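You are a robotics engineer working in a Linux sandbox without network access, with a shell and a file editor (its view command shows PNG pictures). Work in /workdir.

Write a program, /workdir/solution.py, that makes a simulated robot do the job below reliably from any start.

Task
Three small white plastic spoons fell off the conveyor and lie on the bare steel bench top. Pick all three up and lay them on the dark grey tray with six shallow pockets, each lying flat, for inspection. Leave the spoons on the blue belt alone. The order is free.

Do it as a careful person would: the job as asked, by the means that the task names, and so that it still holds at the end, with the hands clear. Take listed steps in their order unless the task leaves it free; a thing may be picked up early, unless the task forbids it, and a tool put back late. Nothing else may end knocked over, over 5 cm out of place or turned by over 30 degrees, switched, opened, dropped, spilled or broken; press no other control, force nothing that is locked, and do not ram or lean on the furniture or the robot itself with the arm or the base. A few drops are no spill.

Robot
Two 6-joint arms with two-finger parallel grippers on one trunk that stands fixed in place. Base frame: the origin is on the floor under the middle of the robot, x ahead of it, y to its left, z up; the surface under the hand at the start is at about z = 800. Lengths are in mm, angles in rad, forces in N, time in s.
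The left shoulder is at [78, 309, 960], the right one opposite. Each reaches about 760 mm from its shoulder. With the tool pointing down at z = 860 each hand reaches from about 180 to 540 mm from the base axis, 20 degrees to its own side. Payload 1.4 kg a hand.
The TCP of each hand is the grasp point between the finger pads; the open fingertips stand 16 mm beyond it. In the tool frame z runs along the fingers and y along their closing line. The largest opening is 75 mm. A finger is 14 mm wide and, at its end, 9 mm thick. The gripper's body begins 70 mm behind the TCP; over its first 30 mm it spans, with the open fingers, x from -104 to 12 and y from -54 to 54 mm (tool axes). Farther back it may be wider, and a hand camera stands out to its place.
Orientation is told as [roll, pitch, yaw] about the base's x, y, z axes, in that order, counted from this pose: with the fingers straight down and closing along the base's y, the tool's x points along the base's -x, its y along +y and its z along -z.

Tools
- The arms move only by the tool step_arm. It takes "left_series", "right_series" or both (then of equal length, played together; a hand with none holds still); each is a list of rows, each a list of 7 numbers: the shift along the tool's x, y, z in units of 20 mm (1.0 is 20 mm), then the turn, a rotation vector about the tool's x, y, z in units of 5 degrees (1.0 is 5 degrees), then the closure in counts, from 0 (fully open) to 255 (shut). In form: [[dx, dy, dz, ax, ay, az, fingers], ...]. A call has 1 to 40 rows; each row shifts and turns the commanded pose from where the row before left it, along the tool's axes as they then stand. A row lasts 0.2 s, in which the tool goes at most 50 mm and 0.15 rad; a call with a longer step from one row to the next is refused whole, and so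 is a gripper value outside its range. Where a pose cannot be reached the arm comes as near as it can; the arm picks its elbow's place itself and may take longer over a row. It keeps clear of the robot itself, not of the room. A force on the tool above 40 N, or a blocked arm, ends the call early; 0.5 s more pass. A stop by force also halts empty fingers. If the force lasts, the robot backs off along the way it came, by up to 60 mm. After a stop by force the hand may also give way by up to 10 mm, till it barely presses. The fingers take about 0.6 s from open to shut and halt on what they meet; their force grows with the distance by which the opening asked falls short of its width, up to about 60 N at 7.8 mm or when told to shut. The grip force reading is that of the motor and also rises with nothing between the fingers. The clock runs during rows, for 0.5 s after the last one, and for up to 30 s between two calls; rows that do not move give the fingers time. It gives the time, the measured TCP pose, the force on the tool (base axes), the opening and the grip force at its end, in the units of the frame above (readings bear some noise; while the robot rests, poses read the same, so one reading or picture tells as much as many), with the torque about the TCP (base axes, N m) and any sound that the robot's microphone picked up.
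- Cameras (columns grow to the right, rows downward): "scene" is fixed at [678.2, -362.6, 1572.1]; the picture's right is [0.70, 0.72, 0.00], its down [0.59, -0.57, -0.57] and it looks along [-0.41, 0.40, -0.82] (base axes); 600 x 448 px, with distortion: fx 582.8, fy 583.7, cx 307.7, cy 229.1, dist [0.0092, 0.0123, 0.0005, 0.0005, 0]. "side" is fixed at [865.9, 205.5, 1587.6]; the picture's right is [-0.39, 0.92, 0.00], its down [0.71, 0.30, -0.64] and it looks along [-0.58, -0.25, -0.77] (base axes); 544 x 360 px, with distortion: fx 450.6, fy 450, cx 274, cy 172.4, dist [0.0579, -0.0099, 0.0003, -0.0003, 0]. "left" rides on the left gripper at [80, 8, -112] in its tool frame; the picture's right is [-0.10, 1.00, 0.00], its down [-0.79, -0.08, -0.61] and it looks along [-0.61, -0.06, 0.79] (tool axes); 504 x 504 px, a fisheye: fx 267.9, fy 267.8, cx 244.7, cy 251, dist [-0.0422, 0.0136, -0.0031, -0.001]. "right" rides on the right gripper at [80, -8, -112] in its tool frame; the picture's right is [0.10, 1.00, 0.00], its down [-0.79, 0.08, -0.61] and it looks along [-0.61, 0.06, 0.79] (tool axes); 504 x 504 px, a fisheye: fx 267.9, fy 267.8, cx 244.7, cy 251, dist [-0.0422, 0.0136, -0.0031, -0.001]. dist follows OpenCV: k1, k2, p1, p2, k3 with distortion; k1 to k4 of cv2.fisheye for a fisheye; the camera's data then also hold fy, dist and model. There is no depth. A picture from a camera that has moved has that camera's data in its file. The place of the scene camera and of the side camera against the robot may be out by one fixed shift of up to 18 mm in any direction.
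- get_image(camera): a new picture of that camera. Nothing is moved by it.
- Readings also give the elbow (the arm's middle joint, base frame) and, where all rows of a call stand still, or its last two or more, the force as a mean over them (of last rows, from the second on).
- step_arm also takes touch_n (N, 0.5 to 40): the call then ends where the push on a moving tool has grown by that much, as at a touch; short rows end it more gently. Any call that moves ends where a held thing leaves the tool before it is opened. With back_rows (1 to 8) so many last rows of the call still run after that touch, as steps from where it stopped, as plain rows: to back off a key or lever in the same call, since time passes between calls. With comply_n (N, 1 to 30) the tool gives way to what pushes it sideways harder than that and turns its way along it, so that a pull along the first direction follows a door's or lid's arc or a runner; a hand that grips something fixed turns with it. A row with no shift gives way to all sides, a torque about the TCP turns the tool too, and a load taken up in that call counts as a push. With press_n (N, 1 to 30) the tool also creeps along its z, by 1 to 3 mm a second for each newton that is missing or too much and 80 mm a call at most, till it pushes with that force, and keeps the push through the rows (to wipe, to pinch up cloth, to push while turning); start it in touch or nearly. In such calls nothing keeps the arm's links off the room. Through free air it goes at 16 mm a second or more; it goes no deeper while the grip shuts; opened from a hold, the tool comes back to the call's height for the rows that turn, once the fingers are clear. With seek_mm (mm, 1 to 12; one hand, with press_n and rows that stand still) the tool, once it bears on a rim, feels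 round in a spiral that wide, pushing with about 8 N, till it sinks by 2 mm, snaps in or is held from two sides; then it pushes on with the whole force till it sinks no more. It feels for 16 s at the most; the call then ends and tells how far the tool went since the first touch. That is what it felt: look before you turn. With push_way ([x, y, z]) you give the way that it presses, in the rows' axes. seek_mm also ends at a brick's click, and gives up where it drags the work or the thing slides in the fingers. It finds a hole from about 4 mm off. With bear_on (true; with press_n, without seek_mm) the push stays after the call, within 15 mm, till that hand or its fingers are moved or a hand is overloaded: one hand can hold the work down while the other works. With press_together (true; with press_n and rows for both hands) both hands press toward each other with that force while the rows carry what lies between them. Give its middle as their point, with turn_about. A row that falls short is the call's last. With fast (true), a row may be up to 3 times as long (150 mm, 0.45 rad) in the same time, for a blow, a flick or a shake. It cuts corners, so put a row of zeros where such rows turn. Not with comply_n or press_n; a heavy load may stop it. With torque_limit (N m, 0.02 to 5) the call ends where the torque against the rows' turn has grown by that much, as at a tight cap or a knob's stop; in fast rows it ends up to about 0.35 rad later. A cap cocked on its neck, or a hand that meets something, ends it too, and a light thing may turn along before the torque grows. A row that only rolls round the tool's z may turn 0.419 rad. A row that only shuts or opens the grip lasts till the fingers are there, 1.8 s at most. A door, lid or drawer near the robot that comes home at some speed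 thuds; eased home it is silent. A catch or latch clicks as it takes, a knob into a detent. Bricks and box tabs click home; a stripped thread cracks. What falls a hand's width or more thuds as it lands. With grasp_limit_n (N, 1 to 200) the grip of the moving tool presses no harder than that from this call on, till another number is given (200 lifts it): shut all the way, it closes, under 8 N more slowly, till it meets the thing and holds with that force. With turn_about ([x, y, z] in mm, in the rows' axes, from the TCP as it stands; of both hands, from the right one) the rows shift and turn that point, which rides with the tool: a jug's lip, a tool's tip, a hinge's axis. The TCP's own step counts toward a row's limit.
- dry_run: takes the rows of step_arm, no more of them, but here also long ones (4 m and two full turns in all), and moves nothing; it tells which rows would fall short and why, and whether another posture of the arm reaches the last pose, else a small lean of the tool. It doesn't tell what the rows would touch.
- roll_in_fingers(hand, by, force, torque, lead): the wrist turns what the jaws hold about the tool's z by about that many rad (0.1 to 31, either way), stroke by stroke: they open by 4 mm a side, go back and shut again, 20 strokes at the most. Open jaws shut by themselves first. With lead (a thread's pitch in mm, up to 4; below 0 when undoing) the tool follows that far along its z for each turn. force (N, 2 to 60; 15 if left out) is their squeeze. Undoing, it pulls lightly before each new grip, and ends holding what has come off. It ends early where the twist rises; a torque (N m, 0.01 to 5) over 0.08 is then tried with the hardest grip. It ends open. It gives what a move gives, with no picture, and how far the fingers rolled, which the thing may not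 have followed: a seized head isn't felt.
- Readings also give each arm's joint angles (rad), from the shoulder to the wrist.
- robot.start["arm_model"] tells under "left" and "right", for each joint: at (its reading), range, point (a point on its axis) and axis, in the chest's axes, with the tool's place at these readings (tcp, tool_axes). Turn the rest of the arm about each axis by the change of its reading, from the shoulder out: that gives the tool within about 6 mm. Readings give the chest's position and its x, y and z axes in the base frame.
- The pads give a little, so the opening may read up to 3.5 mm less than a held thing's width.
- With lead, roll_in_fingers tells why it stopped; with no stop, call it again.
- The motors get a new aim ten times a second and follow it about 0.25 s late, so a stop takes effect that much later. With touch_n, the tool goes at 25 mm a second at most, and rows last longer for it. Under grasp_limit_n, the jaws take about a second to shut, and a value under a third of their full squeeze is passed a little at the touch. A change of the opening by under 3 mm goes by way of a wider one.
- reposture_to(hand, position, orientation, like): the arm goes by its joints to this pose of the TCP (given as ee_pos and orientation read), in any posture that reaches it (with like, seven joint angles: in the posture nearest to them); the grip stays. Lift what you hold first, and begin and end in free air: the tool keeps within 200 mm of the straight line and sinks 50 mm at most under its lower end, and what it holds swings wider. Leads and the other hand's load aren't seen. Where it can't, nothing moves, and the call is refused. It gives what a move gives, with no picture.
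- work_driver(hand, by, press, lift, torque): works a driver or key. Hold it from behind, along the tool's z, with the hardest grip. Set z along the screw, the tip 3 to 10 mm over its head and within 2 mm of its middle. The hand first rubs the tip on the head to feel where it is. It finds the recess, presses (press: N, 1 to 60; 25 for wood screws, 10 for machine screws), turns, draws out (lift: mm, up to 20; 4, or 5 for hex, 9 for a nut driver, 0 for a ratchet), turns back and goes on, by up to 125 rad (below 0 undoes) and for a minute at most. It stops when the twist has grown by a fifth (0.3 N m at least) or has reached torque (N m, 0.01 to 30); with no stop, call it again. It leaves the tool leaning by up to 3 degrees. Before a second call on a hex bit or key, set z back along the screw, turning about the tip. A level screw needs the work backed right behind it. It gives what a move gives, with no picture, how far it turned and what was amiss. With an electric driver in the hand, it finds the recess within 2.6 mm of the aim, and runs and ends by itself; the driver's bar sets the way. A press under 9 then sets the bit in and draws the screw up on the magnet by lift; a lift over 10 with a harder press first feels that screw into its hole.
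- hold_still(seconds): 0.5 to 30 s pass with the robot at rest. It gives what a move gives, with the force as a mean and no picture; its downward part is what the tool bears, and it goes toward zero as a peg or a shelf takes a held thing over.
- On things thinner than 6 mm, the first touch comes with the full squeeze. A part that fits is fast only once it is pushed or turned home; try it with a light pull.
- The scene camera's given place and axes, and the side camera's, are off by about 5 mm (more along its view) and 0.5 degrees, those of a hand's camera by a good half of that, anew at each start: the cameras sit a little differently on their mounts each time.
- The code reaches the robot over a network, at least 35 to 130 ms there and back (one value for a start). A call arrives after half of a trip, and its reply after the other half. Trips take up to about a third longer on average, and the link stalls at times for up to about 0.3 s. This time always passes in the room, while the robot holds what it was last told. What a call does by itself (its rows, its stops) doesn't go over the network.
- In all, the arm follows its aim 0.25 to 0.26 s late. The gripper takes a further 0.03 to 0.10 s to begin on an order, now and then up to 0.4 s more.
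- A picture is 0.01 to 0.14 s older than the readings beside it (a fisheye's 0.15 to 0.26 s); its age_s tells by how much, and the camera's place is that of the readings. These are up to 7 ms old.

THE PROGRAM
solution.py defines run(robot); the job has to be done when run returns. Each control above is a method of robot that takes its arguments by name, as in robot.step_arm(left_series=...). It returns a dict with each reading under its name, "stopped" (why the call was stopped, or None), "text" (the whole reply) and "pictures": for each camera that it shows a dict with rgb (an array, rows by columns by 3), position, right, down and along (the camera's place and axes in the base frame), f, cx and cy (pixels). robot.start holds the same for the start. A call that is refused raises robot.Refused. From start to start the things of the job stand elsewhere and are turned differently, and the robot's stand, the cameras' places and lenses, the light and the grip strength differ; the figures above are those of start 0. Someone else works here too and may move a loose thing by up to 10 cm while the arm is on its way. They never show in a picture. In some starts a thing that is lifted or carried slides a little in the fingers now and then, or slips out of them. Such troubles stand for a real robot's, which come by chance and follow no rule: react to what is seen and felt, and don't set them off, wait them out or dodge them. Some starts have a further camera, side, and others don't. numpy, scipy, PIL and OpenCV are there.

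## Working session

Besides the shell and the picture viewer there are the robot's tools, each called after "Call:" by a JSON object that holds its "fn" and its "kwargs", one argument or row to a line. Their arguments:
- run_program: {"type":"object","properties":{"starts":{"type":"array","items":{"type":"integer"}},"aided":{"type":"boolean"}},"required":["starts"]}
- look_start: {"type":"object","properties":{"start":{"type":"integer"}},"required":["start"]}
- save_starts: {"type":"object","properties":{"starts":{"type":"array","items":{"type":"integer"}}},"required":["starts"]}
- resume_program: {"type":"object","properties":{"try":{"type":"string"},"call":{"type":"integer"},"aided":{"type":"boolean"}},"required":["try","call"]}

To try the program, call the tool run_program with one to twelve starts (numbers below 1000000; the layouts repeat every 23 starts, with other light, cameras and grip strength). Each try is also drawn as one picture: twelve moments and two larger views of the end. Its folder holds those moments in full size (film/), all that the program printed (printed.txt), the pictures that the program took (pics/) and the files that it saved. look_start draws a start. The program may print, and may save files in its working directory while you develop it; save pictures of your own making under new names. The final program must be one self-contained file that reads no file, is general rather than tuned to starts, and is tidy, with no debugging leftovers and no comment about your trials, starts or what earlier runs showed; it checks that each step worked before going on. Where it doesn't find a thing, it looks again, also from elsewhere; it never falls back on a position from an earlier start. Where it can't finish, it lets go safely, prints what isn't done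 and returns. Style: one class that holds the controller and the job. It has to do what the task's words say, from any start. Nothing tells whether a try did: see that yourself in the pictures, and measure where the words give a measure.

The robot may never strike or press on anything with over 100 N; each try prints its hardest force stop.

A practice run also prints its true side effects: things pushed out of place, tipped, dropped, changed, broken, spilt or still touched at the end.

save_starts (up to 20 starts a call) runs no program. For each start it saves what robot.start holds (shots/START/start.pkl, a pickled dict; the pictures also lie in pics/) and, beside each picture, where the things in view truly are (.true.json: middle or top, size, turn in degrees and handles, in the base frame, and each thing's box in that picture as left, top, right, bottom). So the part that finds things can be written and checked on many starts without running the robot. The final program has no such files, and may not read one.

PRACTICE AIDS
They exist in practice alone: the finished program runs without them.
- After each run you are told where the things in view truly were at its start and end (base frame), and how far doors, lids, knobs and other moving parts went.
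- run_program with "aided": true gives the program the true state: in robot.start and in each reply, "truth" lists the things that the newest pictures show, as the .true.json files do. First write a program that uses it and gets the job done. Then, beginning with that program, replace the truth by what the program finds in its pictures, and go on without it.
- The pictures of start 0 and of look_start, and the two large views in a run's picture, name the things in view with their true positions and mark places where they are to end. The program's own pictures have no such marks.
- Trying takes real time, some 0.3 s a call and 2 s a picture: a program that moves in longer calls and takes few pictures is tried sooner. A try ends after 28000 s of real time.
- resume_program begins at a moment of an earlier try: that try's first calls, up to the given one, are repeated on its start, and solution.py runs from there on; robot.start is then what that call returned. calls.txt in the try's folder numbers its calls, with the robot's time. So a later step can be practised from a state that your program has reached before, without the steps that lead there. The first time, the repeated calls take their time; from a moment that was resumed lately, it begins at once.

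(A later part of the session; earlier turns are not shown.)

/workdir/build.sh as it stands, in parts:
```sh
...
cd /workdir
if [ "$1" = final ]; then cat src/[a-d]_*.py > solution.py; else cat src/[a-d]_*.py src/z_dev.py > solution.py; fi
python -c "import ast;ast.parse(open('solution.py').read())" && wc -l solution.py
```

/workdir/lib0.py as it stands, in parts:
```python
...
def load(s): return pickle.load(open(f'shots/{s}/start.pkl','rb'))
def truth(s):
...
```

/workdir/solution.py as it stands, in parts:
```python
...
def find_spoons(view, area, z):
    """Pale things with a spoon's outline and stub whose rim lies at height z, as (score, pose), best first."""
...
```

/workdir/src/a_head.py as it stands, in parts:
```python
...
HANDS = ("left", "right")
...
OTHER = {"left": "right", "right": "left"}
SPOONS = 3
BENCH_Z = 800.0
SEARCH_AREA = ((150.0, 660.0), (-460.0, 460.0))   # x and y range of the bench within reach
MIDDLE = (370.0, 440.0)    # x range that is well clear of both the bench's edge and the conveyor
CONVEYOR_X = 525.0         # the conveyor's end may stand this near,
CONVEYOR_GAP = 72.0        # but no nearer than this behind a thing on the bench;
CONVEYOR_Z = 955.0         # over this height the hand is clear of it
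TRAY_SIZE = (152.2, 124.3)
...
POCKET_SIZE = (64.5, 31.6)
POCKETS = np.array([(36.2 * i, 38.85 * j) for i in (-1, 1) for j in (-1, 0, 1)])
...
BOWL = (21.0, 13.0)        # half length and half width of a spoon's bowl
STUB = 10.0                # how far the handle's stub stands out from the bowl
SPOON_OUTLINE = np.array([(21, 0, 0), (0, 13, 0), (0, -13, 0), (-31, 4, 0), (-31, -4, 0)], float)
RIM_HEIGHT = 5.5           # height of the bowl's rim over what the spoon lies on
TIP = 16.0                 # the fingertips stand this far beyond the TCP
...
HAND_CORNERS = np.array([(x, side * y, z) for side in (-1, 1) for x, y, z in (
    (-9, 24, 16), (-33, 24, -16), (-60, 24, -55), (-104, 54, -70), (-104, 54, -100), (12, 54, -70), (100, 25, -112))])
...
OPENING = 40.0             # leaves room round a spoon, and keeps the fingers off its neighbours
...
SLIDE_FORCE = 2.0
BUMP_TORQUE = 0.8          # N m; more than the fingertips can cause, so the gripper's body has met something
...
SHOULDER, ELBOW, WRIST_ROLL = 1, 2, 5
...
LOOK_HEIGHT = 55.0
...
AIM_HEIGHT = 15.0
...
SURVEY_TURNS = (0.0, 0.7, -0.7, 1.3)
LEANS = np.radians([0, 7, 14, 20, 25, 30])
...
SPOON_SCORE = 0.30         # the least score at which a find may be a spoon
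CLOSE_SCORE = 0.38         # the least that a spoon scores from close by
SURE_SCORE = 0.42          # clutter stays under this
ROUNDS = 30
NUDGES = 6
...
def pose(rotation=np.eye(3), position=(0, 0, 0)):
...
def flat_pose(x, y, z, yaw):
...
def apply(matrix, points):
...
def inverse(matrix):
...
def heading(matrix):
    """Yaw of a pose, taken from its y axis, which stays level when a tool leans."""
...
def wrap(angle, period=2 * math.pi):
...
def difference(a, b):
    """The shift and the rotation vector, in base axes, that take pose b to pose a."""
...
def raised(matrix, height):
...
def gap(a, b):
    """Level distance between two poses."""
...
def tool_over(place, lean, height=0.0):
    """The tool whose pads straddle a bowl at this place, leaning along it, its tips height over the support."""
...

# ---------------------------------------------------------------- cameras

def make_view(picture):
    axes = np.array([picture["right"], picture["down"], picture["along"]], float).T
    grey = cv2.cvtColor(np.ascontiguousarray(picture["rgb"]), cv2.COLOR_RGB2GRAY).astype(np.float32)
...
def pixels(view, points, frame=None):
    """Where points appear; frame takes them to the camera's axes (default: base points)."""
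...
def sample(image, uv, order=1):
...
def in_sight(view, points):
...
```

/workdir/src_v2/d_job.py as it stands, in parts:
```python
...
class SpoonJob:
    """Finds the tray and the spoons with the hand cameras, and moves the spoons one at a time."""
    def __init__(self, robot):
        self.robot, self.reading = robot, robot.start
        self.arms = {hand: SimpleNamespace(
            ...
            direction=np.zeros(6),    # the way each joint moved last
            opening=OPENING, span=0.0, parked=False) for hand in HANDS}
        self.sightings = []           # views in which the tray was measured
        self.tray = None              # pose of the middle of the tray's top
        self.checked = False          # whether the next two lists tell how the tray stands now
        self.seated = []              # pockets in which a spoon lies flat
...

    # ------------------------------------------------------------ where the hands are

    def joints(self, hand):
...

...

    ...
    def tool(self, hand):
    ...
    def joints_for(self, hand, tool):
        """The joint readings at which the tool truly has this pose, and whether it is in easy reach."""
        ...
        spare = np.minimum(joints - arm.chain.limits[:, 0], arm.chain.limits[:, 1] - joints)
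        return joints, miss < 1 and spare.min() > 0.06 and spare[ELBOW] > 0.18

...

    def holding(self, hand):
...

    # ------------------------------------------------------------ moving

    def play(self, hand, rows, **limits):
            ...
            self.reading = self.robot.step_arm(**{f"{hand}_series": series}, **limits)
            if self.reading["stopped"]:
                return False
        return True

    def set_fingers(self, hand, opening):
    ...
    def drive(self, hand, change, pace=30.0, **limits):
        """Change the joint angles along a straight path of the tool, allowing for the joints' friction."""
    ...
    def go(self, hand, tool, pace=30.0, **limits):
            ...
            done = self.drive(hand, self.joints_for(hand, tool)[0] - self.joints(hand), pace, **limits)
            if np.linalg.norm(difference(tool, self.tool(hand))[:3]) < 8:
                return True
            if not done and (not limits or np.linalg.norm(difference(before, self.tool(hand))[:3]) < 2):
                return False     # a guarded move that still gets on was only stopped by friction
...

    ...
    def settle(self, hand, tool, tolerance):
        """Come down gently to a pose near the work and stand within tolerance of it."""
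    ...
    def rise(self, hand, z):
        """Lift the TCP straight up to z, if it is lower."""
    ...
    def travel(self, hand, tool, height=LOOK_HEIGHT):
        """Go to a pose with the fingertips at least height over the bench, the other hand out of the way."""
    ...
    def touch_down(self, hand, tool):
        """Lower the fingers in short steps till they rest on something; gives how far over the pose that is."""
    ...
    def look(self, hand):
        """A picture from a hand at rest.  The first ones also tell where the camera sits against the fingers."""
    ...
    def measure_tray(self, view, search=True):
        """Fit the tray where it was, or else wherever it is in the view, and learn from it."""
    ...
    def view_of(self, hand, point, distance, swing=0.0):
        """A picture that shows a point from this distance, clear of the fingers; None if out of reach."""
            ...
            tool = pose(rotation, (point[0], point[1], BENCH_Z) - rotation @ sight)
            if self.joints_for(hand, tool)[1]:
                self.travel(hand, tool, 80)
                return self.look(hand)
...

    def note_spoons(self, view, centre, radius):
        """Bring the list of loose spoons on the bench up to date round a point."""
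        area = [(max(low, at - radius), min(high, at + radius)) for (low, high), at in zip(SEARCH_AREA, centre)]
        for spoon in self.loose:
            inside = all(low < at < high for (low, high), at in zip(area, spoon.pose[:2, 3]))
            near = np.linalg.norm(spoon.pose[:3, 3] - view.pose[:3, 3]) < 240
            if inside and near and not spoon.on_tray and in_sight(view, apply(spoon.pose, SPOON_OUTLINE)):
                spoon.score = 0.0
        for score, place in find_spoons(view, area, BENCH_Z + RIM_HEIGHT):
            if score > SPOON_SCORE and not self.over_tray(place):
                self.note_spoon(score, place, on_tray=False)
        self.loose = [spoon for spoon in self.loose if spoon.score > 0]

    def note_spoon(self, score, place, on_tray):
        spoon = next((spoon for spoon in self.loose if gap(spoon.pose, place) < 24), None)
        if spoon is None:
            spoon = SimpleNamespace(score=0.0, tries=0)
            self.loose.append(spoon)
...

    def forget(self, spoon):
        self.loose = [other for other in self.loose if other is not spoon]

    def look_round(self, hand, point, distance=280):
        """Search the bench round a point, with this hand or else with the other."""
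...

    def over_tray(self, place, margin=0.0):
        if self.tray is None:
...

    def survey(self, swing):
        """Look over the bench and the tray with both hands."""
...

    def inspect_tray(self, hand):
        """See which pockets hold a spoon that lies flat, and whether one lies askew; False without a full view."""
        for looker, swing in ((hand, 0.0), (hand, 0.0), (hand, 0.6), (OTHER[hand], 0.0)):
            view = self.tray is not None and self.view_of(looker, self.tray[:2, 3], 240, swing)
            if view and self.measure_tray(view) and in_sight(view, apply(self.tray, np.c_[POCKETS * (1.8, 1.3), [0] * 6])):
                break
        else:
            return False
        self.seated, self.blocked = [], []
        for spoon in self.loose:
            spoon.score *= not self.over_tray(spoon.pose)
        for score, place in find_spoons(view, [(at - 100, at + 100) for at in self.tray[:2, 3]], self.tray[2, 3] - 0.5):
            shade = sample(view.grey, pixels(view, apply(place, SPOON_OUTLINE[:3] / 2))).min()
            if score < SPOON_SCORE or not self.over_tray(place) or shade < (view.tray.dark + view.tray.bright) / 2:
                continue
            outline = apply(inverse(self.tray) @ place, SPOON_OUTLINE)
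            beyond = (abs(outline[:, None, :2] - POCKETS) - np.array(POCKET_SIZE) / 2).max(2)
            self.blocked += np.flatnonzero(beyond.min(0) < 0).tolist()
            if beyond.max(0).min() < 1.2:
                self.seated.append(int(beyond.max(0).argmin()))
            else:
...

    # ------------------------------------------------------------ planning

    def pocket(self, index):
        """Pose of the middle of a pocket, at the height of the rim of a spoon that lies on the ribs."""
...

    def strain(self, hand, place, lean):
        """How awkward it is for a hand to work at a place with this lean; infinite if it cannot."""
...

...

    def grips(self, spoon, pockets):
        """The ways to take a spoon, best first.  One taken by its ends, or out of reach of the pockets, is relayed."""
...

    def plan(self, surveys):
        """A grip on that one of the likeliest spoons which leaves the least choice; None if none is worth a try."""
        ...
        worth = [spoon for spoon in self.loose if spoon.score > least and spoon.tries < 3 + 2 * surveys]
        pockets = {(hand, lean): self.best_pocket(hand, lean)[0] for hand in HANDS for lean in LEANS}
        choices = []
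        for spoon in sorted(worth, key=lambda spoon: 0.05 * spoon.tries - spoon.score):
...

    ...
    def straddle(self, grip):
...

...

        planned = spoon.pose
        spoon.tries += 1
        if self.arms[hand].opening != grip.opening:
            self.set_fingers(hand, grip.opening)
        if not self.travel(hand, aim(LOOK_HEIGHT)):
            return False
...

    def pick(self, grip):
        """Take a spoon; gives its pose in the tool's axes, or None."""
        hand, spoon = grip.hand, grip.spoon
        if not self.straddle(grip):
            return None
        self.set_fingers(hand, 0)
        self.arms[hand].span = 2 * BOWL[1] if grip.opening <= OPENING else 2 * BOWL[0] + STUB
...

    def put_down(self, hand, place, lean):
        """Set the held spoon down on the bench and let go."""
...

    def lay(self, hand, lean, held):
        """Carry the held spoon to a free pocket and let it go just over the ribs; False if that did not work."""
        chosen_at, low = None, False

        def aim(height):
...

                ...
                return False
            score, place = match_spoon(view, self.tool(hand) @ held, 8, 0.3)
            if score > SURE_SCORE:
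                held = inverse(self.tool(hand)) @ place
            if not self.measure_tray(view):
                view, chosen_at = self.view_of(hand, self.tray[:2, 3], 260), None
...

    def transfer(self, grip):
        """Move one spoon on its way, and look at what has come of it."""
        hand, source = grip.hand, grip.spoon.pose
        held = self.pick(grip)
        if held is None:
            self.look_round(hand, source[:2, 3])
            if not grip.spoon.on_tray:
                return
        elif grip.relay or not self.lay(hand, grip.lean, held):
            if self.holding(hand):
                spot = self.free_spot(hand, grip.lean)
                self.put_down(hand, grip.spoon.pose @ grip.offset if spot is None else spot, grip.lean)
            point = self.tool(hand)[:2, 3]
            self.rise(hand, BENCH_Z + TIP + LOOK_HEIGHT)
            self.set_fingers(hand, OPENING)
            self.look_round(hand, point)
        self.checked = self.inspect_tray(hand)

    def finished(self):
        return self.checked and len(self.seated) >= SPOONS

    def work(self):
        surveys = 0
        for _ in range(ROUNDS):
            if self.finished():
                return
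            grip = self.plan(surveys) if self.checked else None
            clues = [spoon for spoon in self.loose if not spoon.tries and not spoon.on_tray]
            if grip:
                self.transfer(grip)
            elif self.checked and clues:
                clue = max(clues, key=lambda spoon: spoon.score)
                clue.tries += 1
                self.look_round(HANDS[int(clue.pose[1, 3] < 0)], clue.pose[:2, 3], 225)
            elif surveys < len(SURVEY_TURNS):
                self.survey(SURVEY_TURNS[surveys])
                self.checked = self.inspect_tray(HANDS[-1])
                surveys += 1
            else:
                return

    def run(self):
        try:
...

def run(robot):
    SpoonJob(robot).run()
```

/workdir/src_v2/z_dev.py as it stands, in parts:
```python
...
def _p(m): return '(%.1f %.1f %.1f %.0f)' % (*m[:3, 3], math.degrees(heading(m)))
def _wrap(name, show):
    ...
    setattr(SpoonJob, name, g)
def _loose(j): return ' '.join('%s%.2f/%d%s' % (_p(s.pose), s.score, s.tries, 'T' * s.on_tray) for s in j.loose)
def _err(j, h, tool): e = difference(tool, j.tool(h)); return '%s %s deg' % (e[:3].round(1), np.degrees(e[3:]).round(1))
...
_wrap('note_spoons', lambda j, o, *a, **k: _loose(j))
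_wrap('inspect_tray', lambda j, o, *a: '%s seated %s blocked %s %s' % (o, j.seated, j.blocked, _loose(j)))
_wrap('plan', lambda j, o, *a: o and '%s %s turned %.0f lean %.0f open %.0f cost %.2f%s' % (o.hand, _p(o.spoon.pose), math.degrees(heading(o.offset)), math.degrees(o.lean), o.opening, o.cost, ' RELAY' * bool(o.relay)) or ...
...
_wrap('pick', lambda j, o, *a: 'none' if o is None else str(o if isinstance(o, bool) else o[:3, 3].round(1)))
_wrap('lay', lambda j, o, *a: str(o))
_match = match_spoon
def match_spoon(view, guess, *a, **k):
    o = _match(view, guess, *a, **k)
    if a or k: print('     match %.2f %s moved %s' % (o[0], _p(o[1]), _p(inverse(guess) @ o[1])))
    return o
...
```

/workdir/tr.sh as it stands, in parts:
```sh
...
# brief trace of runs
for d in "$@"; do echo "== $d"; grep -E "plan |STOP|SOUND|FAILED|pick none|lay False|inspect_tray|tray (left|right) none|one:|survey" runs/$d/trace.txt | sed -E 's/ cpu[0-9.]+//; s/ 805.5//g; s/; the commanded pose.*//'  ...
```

```bash
cd /workdir && python - <<'EOF'
import re
p='src/d_job.py'; s=open(p).read()
def rep(a,b,cnt=1):
    global s
    assert s.count(a)==cnt,(s.count(a),a)
    s=s.replace(a,b)
def between(a,b,new):
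    global s
    i=s.index(a); j=s.index(b,i)
    s=s[:i]+new+s[j:]

rep('''            opening=OPENING, span=0.0, parked=False) for hand in HANDS}''',
    '''            opening=OPENING, span=2 * BOWL[1], parked=False) for hand in HANDS}''')
between('''        self.checked = False ''','''
    # ------------------------------------------------------------ where the hands are''',
'''        self.loose = []               # spoons on the bench
        self.laid = []                # spoons on the tray
        self.checked = False          # whether that list tells how the tray stands now
        self.bumps = 0
        self.nudges = 0
''')
rep('''miss < 1 and spare.min() > 0.06 and spare[ELBOW] > 0.18''',
    '''miss < 1 and spare.min() > 0.1 and spare[ELBOW] > 0.18 and joints[ELBOW] > 0.45''')
rep('''    # ------------------------------------------------------------ moving
''','''    def bumped(self, hand):
        """Whether the last move ran into something with more than the fingertips."""
        hard_stop = any(word in (self.reading["stopped"] or "") for word in ("its limit", "blocked"))
        return hard_stop or np.linalg.norm(self.reading[f"{hand}_ft_torque"]) > BUMP_TORQUE

    # ------------------------------------------------------------ moving
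''')
rep('''            if self.reading["stopped"]:
                return False
''','''            self.bumps += self.bumped(hand)
            if self.reading["stopped"] or self.bumped(hand):
                return False
''')
rep('''            if np.linalg.norm(difference(tool, self.tool(hand))[:3]) < 8:
                return True
''','''            if self.bumped(hand):
                return False
            if np.linalg.norm(difference(tool, self.tool(hand))[:3]) < 8:
                return True
''')
rep('''            if self.joints_for(hand, tool)[1]:
                self.travel(hand, tool, 80)''','''            if self.joints_for(hand, tool)[1] and not overhang(tool, CONVEYOR_X):
                self.travel(hand, tool, 80)''')
between('''    def note_spoons(''','''    def forget(''','''    def note_spoons(self, view, centre, radius):
        """Bring the list of loose spoons up to date round a point."""
        area = [(max(low, at - radius), min(high, at + radius)) for (low, high), at in zip(SEARCH_AREA, centre)]
        for spoon in self.loose:
            inside = all(low < at < high for (low, high), at in zip(area, spoon.pose[:2, 3]))
            near = np.linalg.norm(spoon.pose[:3, 3] - view.pose[:3, 3]) < 240
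            if inside and near and in_sight(view, apply(spoon.pose, SPOON_OUTLINE)):
                spoon.score = 0.0
        for found in find_spoons(view, area, BENCH_Z + RIM_HEIGHT):
            spoon = next((spoon for spoon in self.loose if gap(spoon.pose, found.pose) < 24), None)
            if spoon is None:
                self.loose.append(SimpleNamespace(tries=0, **vars(found)))
            elif found.score > spoon.score - 0.05:
                spoon.pose, spoon.flipped, spoon.score = found.pose, found.flipped, max(found.score, spoon.score)
        self.loose = [spoon for spoon in self.loose if spoon.score > 0 and not self.over_tray(spoon.pose)]

''')
between('''    def over_tray(''','''    def survey(''','''    def off_tray(self, place):
        """How far a place lies outside the tray's edge."""
        if self.tray is None:
            return math.inf
        return (abs((inverse(self.tray) @ place)[:2, 3]) - np.array(TRAY_SIZE) / 2).max()

''')
s=s.replace('not self.over_tray(spoon.pose)]','self.off_tray(spoon.pose) > 0]')
between('''    def inspect_tray(''','''    # ------------------------------------------------------------ planning''','''    def inspect_tray(self, hand):
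        """See what lies on the tray: over which pockets, and whether flat in one.  False without a full view."""
        corners = np.c_[POCKETS * (1.8, 1.3), np.zeros(len(POCKETS))]
        for looker, swing in ((hand, 0.0), (hand, 0.0), (hand, 0.6), (OTHER[hand], 0.0)):
            view = self.tray is not None and self.view_of(looker, self.tray[:2, 3], 240, swing)
            if view and self.measure_tray(view) and in_sight(view, apply(self.tray, corners)):
                break
        else:
            return False
        self.loose, self.laid = [spoon for spoon in self.loose if self.off_tray(spoon.pose) > 0], []
        for spoon in find_spoons(view, [(at - 100, at + 100) for at in self.tray[:2, 3]], self.tray[2, 3] - 0.5):
            shade = sample(view.grey, pixels(view, apply(spoon.pose, SPOON_OUTLINE[:3] / 2))).min()
            if self.off_tray(spoon.pose) < 0 and shade > (view.tray.dark + view.tray.bright) / 2:
                outline = apply(inverse(self.tray) @ spoon.pose, SPOON_OUTLINE)
                beyond = (abs(outline[:, None, :2] - POCKETS) - np.array(POCKET_SIZE) / 2).max(2)
                spoon.pockets, spoon.seated = np.flatnonzero(beyond.min(0) < 0), beyond.max(0).min() < 1.2
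                self.laid.append(spoon)
        return True

''')
between('''    def strain(''','''    def grips(''','''    def free_pockets(self, but=None):
        """The pockets that no spoon, other than the one named, lies in or over."""
        taken = {index for spoon in self.laid if spoon is not but for index in spoon.pockets}
        return [index for index in range(len(POCKETS)) if index not in taken]

    def strain(self, hand, place, lean):
        """How awkward it is for a hand to work at a place with this lean; infinite if it cannot."""
        for height in (0, LOOK_HEIGHT):
            joints, reached = self.joints_for(hand, tool_over(place, lean, height))
            if not reached:
                return math.inf
        things = [place] if self.off_tray(place) > 0 else map(self.pocket, range(len(POCKETS)))
        conveyor = max(CONVEYOR_X, max(thing[0, 3] for thing in things) + CONVEYOR_GAP) - 8 * min(self.bumps, 4)
        risk = overhang(tool_over(place, lean), conveyor)
        return 2 * max(joints[ELBOW] - 2.5, 0) + 0.15 * joints[WRIST_ROLL] ** 2 + 0.1 * risk

    def best_pocket(self, hand, lean):
        """The easiest free pocket for a hand, as (strain, pocket, turn of the hand against the tray)."""
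        options = []
        for index, turned in itertools.product(self.free_pockets(), (0, math.pi)):
            hides_tray = POCKETS[index, 0] * math.cos(turned) < 0
            strain = self.strain(hand, self.pocket(index) @ flat_pose(0, 0, 0, turned), lean)
            options.append((strain + 0.15 * hides_tray, index, turned))
        return min(options, default=(math.inf, None, 0))

    def crowded(self, spoon, place, opening):
        """Whether a spoon leans on the tray, or a finger that comes down at this place would land on something."""
        feet = [place @ flat_pose(x, side * (opening / 2 + y), 0, 0)
                for x, y, side in itertools.product((-8, 8), (0, 9), (-1, 1))]
        on_spoon = any(np.linalg.norm((inverse(other.pose) @ foot)[:2, 3] / (BOWL[0] + 6, BOWL[1] + 2)) < 1
                       for other in self.loose if other is not spoon for foot in feet)
        leaning = any(self.off_tray(spoon.pose @ pose(position=point)) < -3 for point in SPOON_OUTLINE)
        return on_spoon or leaning or any(self.off_tray(foot) < 1.5 for foot in feet)

''')
between('''    def plan(''','''    def pick(''','''    def plan(self, spoons):
        """A grip on that one of the likeliest spoons which leaves the least choice; None if there is none."""
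        pockets = {(hand, lean): self.best_pocket(hand, lean)[0] for hand in HANDS for lean in LEANS}
        choices = []
        for spoon in spoons:
            grips = len(choices) < SPOONS - len(self.laid) and self.grips(spoon, pockets)
            if grips:
                choices.append(grips[spoon.tries // 2 % len(grips)])
        return max(choices, key=lambda grip: min(grip.cost, 2.5) - 3 * grip.spoon.tries, default=None)

    def room(self, place, spoon):
        """How much bare bench a spoon would have round it at a place."""
        others = [gap(place, other.pose) - BOWL[0] for other in self.loose if other is not spoon]
        return min(others + [self.off_tray(place)])

    def free_spot(self, grip):
        """A clear place in the middle of the bench, or else where the held spoon came from."""
        for y, x in itertools.product(sorted(range(-200, 201, 40), key=abs), MIDDLE):
            place = flat_pose(x, y, BENCH_Z + RIM_HEIGHT, 0)
            if self.room(place, grip.spoon) > 50 and self.strain(grip.hand, place, grip.lean) < 2:
                return place
        return grip.spoon.pose @ grip.offset

    # ------------------------------------------------------------ picking and laying

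    def find_again(self, hand, spoon, reach):
        """Measure a spoon that lies just under the fingers; False if it is not there."""
        found = match_spoon(self.look(hand), spoon.pose, spoon.flipped, reach, reach / 25)
        if found.score > CLOSE_SCORE:
            spoon.pose = found.pose
        return found.score > CLOSE_SCORE

    def approach(self, grip):
        """Bring the open hand over a spoon; False if a spoon on the bench no longer lies as it did."""
        hand, spoon, planned = grip.hand, grip.spoon, grip.spoon.pose
        if self.arms[hand].opening != grip.opening:
            self.set_fingers(hand, grip.opening)
        if not self.travel(hand, tool_for(grip, LOOK_HEIGHT)):
            return False
        if self.off_tray(planned) > 0:
            self.note_spoons(self.look(hand), planned[:2, 3], 50)
        return spoon.score > SPOON_SCORE and abs(wrap(heading(spoon.pose) - heading(planned))) < 0.4

    def hover(self, grip, height):
        """Line the open fingers up just over a spoon, going by the pictures; False if that does not work."""
        for _ in range(4):
            if not (self.settle(grip.hand, tool_for(grip, height), 1.5) and self.find_again(grip.hand, grip.spoon, 9)):
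                break
            if gap(tool_for(grip, 0), self.tool(grip.hand)) < 3.5:
                return True
        return False

    def straddle(self, grip):
        """Set the open fingers down on either side of a spoon."""
        hand, spoon = grip.hand, grip.spoon
        for _ in range(3):
            if not self.hover(grip, AIM_HEIGHT):
                break
            # The touch tells the bench's height better than the joints do.
            spoon.pose = raised(spoon.pose, self.touch_down(hand, tool_for(grip, 0)))
            if abs(spoon.pose[2, 3] - BENCH_Z - RIM_HEIGHT) > 9 or not self.find_again(hand, spoon, 7):
                break
            if gap(tool_for(grip, 0), self.tool(hand)) < 3.5:
                return True
        return False

''')
rep('''        if not self.straddle(grip):
            return None
''','''        spoon.tries += 1
        if not (self.approach(grip) and self.straddle(grip)):
            return None
''')
rep('''    def lay(self, hand, lean, held):
        """Carry the held spoon to a free pocket and let it go just over the ribs; False if that did not work."""
        chosen_at, low = None, False
''','''    def lay(self, grip, held):
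        """Carry the held spoon to a free pocket and let it go just over the ribs; False if that did not work."""
        hand, chosen_at, low = grip.hand, None, False
''')
rep('self.best_pocket(hand, lean)\n                if strain','self.best_pocket(hand, grip.lean)\n                if strain')
rep('''            score, place = match_spoon(view, self.tool(hand) @ held, 8, 0.3)
            if score > SURE_SCORE:
                held = inverse(self.tool(hand)) @ place
''','''            found = match_spoon(view, self.tool(hand) @ held, grip.spoon.flipped, 8, 0.3)
            if found.score > SURE_SCORE:
                held = inverse(self.tool(hand)) @ found.pose
''')
between('''    def transfer(''','''    def run(self):''','''    def transfer(self, grip):
        """Move one spoon on its way, and look at what has come of it."""
        hand, held = grip.hand, self.pick(grip)
        if held is None:
            self.look_round(hand, grip.spoon.pose[:2, 3])
            return
        if grip.relay or not self.lay(grip, held):
            if self.holding(hand):
                self.put_down(hand, self.free_spot(grip), grip.lean)
            point = self.tool(hand)[:2, 3]
            self.rise(hand, BENCH_Z + TIP + LOOK_HEIGHT)
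            self.set_fingers(hand, OPENING)
            self.look_round(hand, point)
        self.checked = self.inspect_tray(hand)

    # ------------------------------------------------------------ putting right what has fallen badly

    def slide(self, spoon, goal):
        """Slide a spoon toward another pose with the shut fingertips on its top; gives the hand that was meant to."""
        options = []
        for hand, lean, turned in itertools.product(HANDS, LEANS[:3], np.arange(8) * math.pi / 4):
            strain = max(self.strain(hand, place @ flat_pose(0, 0, 0, turned), lean) for place in (spoon.pose, goal))
            options.append((strain + 6 * lean, hand, lean, turned))
        cost, hand, lean, turned = min(options)
        grip = SimpleNamespace(spoon=spoon, hand=hand, lean=lean, opening=OPENING, offset=flat_pose(0, 0, 0, turned))
        step = inverse(spoon.pose) @ goal
        if cost < math.inf and self.approach(grip) and self.hover(grip, AIM_HEIGHT + RIM_HEIGHT):
            self.set_fingers(hand, 0)
            self.touch_down(hand, tool_for(grip, RIM_HEIGHT))
            target = spoon.pose @ step @ inverse(spoon.pose) @ self.tool(hand)
            for _ in range(3):
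                target[2, 3] = self.tool(hand)[2, 3]
                change = self.joints_for(hand, target)[0] - self.joints(hand)
                if not self.drive(hand, change, pace=4.0, press_n=SLIDE_FORCE) or gap(target, self.tool(hand)) < 2:
                    break
            self.rise(hand, BENCH_Z + TIP + LOOK_HEIGHT)
            self.set_fingers(hand, OPENING)
        return hand

    def slide_clear(self, spoon):
        """Slide a spoon that the fingers cannot get round to the nearest open place on the bench."""
        def merit(goal):
            way = [self.room(spoon.pose + (goal - spoon.pose) * share, spoon) for share in (0, 0.25, 0.5, 0.75, 1)]
            safe = min(x, MIDDLE[0]) - 5 < goal[0, 3] < max(x, MIDDLE[1]) + 5 and min(way) > way[0] - 2
            return safe, min(way[-1], 40) - 0.1 * gap(goal, spoon.pose)

        x = spoon.pose[0, 3]
        spoon.tries += 1
        goal = max((pose(position=(far * math.cos(angle), far * math.sin(angle), 0)) @ spoon.pose
                    for far in (20, 35, 50, 75, 100) for angle in np.arange(24) * math.pi / 12), key=merit)
        hand = self.slide(spoon, goal)
        self.look_round(hand, goal[:2, 3], 225)
        self.checked = self.inspect_tray(hand)

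    def seat(self, spoon):
        """Slide a spoon that lies askew on the tray into the nearest free pocket."""
        def effort(goal):
            return gap(goal, spoon.pose) + 40 * abs(wrap(heading(goal) - heading(spoon.pose)))

        self.nudges += 1
        spoon.pose = raised(spoon.pose, 4)
        goals = [self.pocket(index) @ flat_pose(0, 0, 0, turned) @ flat_pose(STUB / 2, 0, 0, 0)
                 for index in self.free_pockets(but=spoon) for turned in (0, math.pi)]
        if goals:
            self.checked = self.inspect_tray(self.slide(spoon, min(goals, key=effort)))

    # ------------------------------------------------------------ the whole job

    def work(self):
        surveys = 0
        for _ in range(ROUNDS):
            askew = [spoon for spoon in self.laid if not spoon.seated and self.nudges < NUDGES]
            likely = [spoon for spoon in sorted(self.loose, key=lambda spoon: 0.05 * spoon.tries - spoon.score)
                      if spoon.score > SURE_SCORE - 0.02 * (surveys - 1) and spoon.tries < 3 + 2 * surveys]
            clue = max((spoon for spoon in self.loose if not spoon.tries), key=lambda spoon: spoon.score, default=None)
            if self.checked and askew:
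                self.seat(askew[0])
            elif self.checked and len(self.laid) >= SPOONS:
                return
            elif self.checked and likely:
                grip = self.plan(likely)
                if grip:
                    self.transfer(grip)
                else:
                    self.slide_clear(likely[0])
            elif self.checked and clue:
                clue.tries += 1
                self.look_round(HANDS[int(clue.pose[1, 3] < 0)], clue.pose[:2, 3], 225)
            elif surveys < len(SURVEY_TURNS):
                self.survey(SURVEY_TURNS[surveys])
                self.checked = self.inspect_tray(HANDS[-1])
                surveys += 1
            else:
                return

''')
between('''        if self.finished():
            print("Done''','''

def run(robot)''','''        seated = sum(spoon.seated for spoon in self.laid)
        if not self.checked:
            print("Not done: the tray could not be " + ("found." if self.tray is None else "checked."))
        elif seated >= SPOONS:
            print("Done: all three spoons lie flat in pockets of the tray.")
        else:
            print(f"Not done: {len(self.laid)} of {SPOONS} spoons lie on the tray, {seated} of them flat in a pocket.")
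''')
open(p,'w').write(s)

p='src/a_head.py'; s=open(p).read()
rep('''

# ---------------------------------------------------------------- cameras
''','''

def tool_for(grip, height):
    return tool_over(grip.spoon.pose @ grip.offset, grip.lean, height)


def overhang(tool, conveyor_x):
    """How far the hand would reach into a conveyor that ends at this x."""
    x, _, z = apply(tool, HAND_CORNERS).T
    return max(np.minimum(x - conveyor_x, CONVEYOR_Z - z).max(), 0.0)


# ---------------------------------------------------------------- cameras
''')
open(p,'w').write(s)

p='src/z_dev.py'; s=open(p).read()
rep('''def _loose(j): return ' '.join('%s%.2f/%d%s' % (_p(s.pose), s.score, s.tries, 'T' * s.on_tray) for s in j.loose)''',
'''def _loose(j): return ' '.join('%s%.2f/%d%s' % (_p(s.pose), s.score, s.tries, 'F' * s.flipped) for s in j.loose)
def _laid(j): return ' '.join('%s%s%s%s' % (s.pockets, _p(inverse(j.tray) @ s.pose) if not s.seated else '', 'F' * s.flipped, '' if s.seated else 'ASKEW%.2f' % s.score) for s in j.laid)''')
rep("""'%s seated %s blocked %s %s' % (o, j.seated, j.blocked, _loose(j))""","""'%s laid %s | %s' % (o, _laid(j), _loose(j))""")
rep("""    if a or k: print('     match %.2f %s moved %s' % (o[0], _p(o[1]), _p(inverse(guess) @ o[1])))""",
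"""    if len(a) > 2: print('     match %.2f %s moved %s' % (o.score, _p(o.pose), _p(inverse(guess) @ o.pose)))""")
rep("""_wrap('lay',""","""_wrap('slide', lambda j, o, s, g: '%s %s -> %s' % (o, _p(s.pose), _p(g)))
_wrap('bumped', lambda j, o, h: o and 'BUMP %s %s' % (j.reading[h + '_ft_force'], j.reading[h + '_ft_torque']))
_wrap('drive', lambda j, o, h, *a, **k: 'press_n' in k and 'PRESS %s at %s F %s' % (o, _p(j.tool(h)), j.reading[h + '_ft_force']))
_wrap('lay',""")
open(p,'w').write(s)
EOF
sed -i 's/plan |STOP/plan |slide |BUMP|STOP/' tr.sh; ./build.sh; python -m pyflakes solution.py 2>&1 | head; awk 'length>120' src/[a-d]_*.py; cat lib0.py | head -30
```

```text
1228 solution.py
python3.13: No module named pyflakes
import pickle,json,glob,numpy as np,cv2
def load(s): return pickle.load(open(f'shots/{s}/start.pkl','rb'))
def truth(s):
    out={}
    for f in glob.glob(f'shots/{s}/pics/*.true.json'):
        for t in json.load(open(f))['things']:
            out[(t['name'],tuple(t['centre']))]=t
    return list(out.values())
```

```bash
cd /workdir && cat > t40.py <<'EOF'
import sys
exec(open('dev.py').read()); exec(open('src/d_job.py').read())
def world(n):
    T=truth(n)
    c=[x for x in T if x['name']=='catch tray']
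    if c: cx,cy=c[0]['centre'][:2]
    else:
        s=[x for x in T if x['name']=='scrap cup']; cx,cy=(s[0]['centre'][0]+79,s[0]['centre'][1]+314) if s else (704,-171)
    tr=[x for x in T if x['name']=='sample tray'][0]
    sp=[flat_pose(*x['centre'][:2],805.5,math.radians(x['yaw']))@flat_pose(5,0,0,0) for x in T if x['name']=='plastic spoon' and x['centre'][2]<810]
    return cx-55,cy,flat_pose(*tr['centre'][:2],811,math.radians(tr['yaw'])),sp
def clear(tool,wall,cy):
    B=apply(tool,HAND_CORNERS); return np.maximum(np.maximum(wall-B[:,0],B[:,2]-935),abs(B[:,1]-cy)-200).min()
def sim(n,off=(0,0),verbose=True):
    wall,cy,tray,sp=world(n); sh=pose(position=(*off,0))
    j=SpoonJob(SimpleNamespace(start=load(n))); j.tray=sh@tray
    j.loose=[SimpleNamespace(pose=sh@p,score=.6,tries=0,flipped=False) for p in sp]
    out=[]
    for k in range(6):
        if not j.loose: break
        g=j.plan(j.loose)
        if not g: out.append('NONE'); break
        c=clear(inverse(sh)@tool_for(g,0),wall,cy)
        t='%s(%.0f,%.0f) L%.0f T%.0f c%.1f cl%.0f'%(g.hand[0],*g.spoon.pose[:2,3],math.degrees(g.lean),math.degrees(heading(g.offset)),g.cost,c)
        j.forget(g.spoon)
        if g.relay:
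            p=j.free_spot(g); t+=' RELAY(%.0f,%.0f)'%tuple(p[:2,3]); j.loose.append(SimpleNamespace(pose=p@inverse(g.offset),score=.6,tries=0,flipped=False))
        else:
            s,i,tu=j.best_pocket(g.hand,g.lean); j.laid.append(SimpleNamespace(pockets=[i],seated=True))
            t+=' >%d cl%.0f'%(i,clear(inverse(sh)@tool_over(j.pocket(i)@flat_pose(0,0,0,tu),g.lean),wall,cy))
        out.append(t)
    print(n,'|',' | '.join(out),flush=True)
if __name__=='__main__':
    off=tuple(map(float,sys.argv[1:3])) or (0,0)
    for n in range(23): sim(n,off)
EOF
time python t40.py
```

```text
0 | l(543,150) L30 T-0 c1.6 cl79 >3 cl194 | r(377,-264) L0 T180 c0.1 cl157 >0 cl204 | r(397,-157) L0 T-0 c0.3 cl138 >4 cl159
1 | r(398,-184) L14 T180 c1.1 cl103 >5 cl95 | l(289,-182) L20 T180 c1.2 cl226 >1 cl41 | l(304,37) L0 T-0 c0.2 cl217 >3 cl76
2 | l(431,173) L14 T0 c0.8 cl54 >2 cl26 | r(467,-162) L0 T180 c0.6 cl26 >5 cl76 | r(345,-210) L7 T-0 c0.8 cl100 >4 cl79
3 | r(332,-270) L0 T180 c0.2 cl137 >2 cl68 | l(274,56) L0 T0 c0.1 cl185 >0 cl77 | r(267,-317) L0 T-0 c0.0 cl177 >1 cl72
4 | l(239,74) L0 T180 c0.2 cl202 >0 cl132 | r(387,-174) L0 T180 c0.1 cl57 >2 cl134 | r(348,-317) L0 T180 c0.1 cl92 >1 cl133
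5 | l(465,235) L20 T180 c1.2 cl65 >1 cl58 | r(432,-94) L20 T-0 c1.1 cl78 >2 cl60 | l(297,9) L0 T180 c0.2 cl190 >3 cl95
6 | r(417,-157) L7 T180 c0.6 cl75 >5 cl277 | r(493,-82) L7 T180 c0.6 cl47 >4 cl238 | l(377,164) L0 T180 c0.1 cl114 >2 cl279
7 | r(479,-241) L0 T0 c0.8 cl63 >0 cl114 | l(388,197) L7 T0 c0.6 cl122 >2 cl106 | r(281,-76) L0 T180 c0.4 cl253 >1 cl105
8 | l(411,86) L0 T180 c0.4 cl65 >2 cl271 | r(339,-263) L0 T180 c0.2 cl125 >5 cl234 | r(470,-62) L0 T-0 c0.2 cl25 >4 cl196
9 | r(457,-261) L0 T180 c0.6 cl123 >5 cl252 | l(395,233) L0 T180 c0.2 cl163 >4 cl216 | r(393,-319) L0 T-0 c0.2 cl158 >3 cl174
10 | r(343,-233) L0 T0 c0.3 cl196 >2 cl95 | r(358,-73) L0 T-0 c0.4 cl187 >5 cl167 | l(424,241) L0 T0 c0.3 cl131 >0 cl84
11 | r(323,-262) L0 T0 c0.4 cl193 >5 cl185 | l(415,225) L7 T0 c0.4 cl108 >2 cl130 | r(326,-153) L0 T-0 c0.2 cl157 >4 cl151
12 | l(505,177) L0 T180 c0.7 cl42 >5 cl83 | r(324,-101) L0 T0 c0.1 cl172 >3 cl85 | r(373,-225) L0 T180 c0.2 cl110 >0 cl158
13 | l(316,286) L0 T180 c0.3 cl231 >0 cl92 | r(343,-205) L0 T-0 c0.2 cl157 >2 cl122 | l(282,-124) L0 T0 c0.2 cl232 >1 cl107
14 | r(527,-97) L20 T-0 c1.6 cl60 >3 cl170 | r(392,-235) L0 T0 c0.4 cl144 >0 cl203 | l(338,206) L0 T180 c0.3 cl202 >2 cl161
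15 | r(465,-194) L30 T-0 c2.2 cl61 >2 cl170 | r(332,-206) L0 T180 c0.3 cl150 >1 cl105 | l(337,111) L0 T-0 c0.2 cl145 >3 cl128
16 | l(532,225) L25 T-0 c1.7 cl145 >2 cl120 | r(335,-133) L0 T180 c0.4 cl203 >0 cl69 | r(429,-293) L0 T180 c0.3 cl128 >1 cl73
17 | r(270,-301) L0 T180 c0.2 cl212 >5 cl171 | l(348,140) L0 T180 c0.1 cl114 >2 cl219 | r(286,-177) L0 T180 c0.1 cl195 >4 cl133
18 | r(502,-139) L30 T0 c1.8 cl29 >3 cl124 | l(401,225) L0 T180 c0.4 cl160 >2 cl129 | r(358,-241) L0 T180 c0.4 cl149 >0 cl143
19 | r(408,-48) L0 T0 c0.4 cl133 >0 cl125 | r(345,-242) L7 T180 c0.7 cl153 >1 cl130 | l(425,179) L0 T-0 c0.4 cl114 >2 cl115
20 | r(491,-191) L30 T-0 c1.7 cl43 >2 cl126 | l(568,137) L30 T180 c1.7 cl54 >0 cl125 | r(360,-281) L0 T180 c0.3 cl122 >5 cl145
21 | r(492,-250) L25 T-0 c1.4 cl42 >0 cl232 | l(359,168) L0 T180 c0.3 cl193 >3 cl237 | r(386,-270) L0 T-0 c0.1 cl98 >1 cl192
22 | l(461,127) L25 T180 c1.4 cl17 >0 cl120 | r(321,-257) L0 T180 c0.3 cl112 >5 cl213 | r(394,-226) L0 T180 c0.3 cl38 >4 cl189
real	2m29.654s
user	2m29.080s
sys	0m0.256s
```

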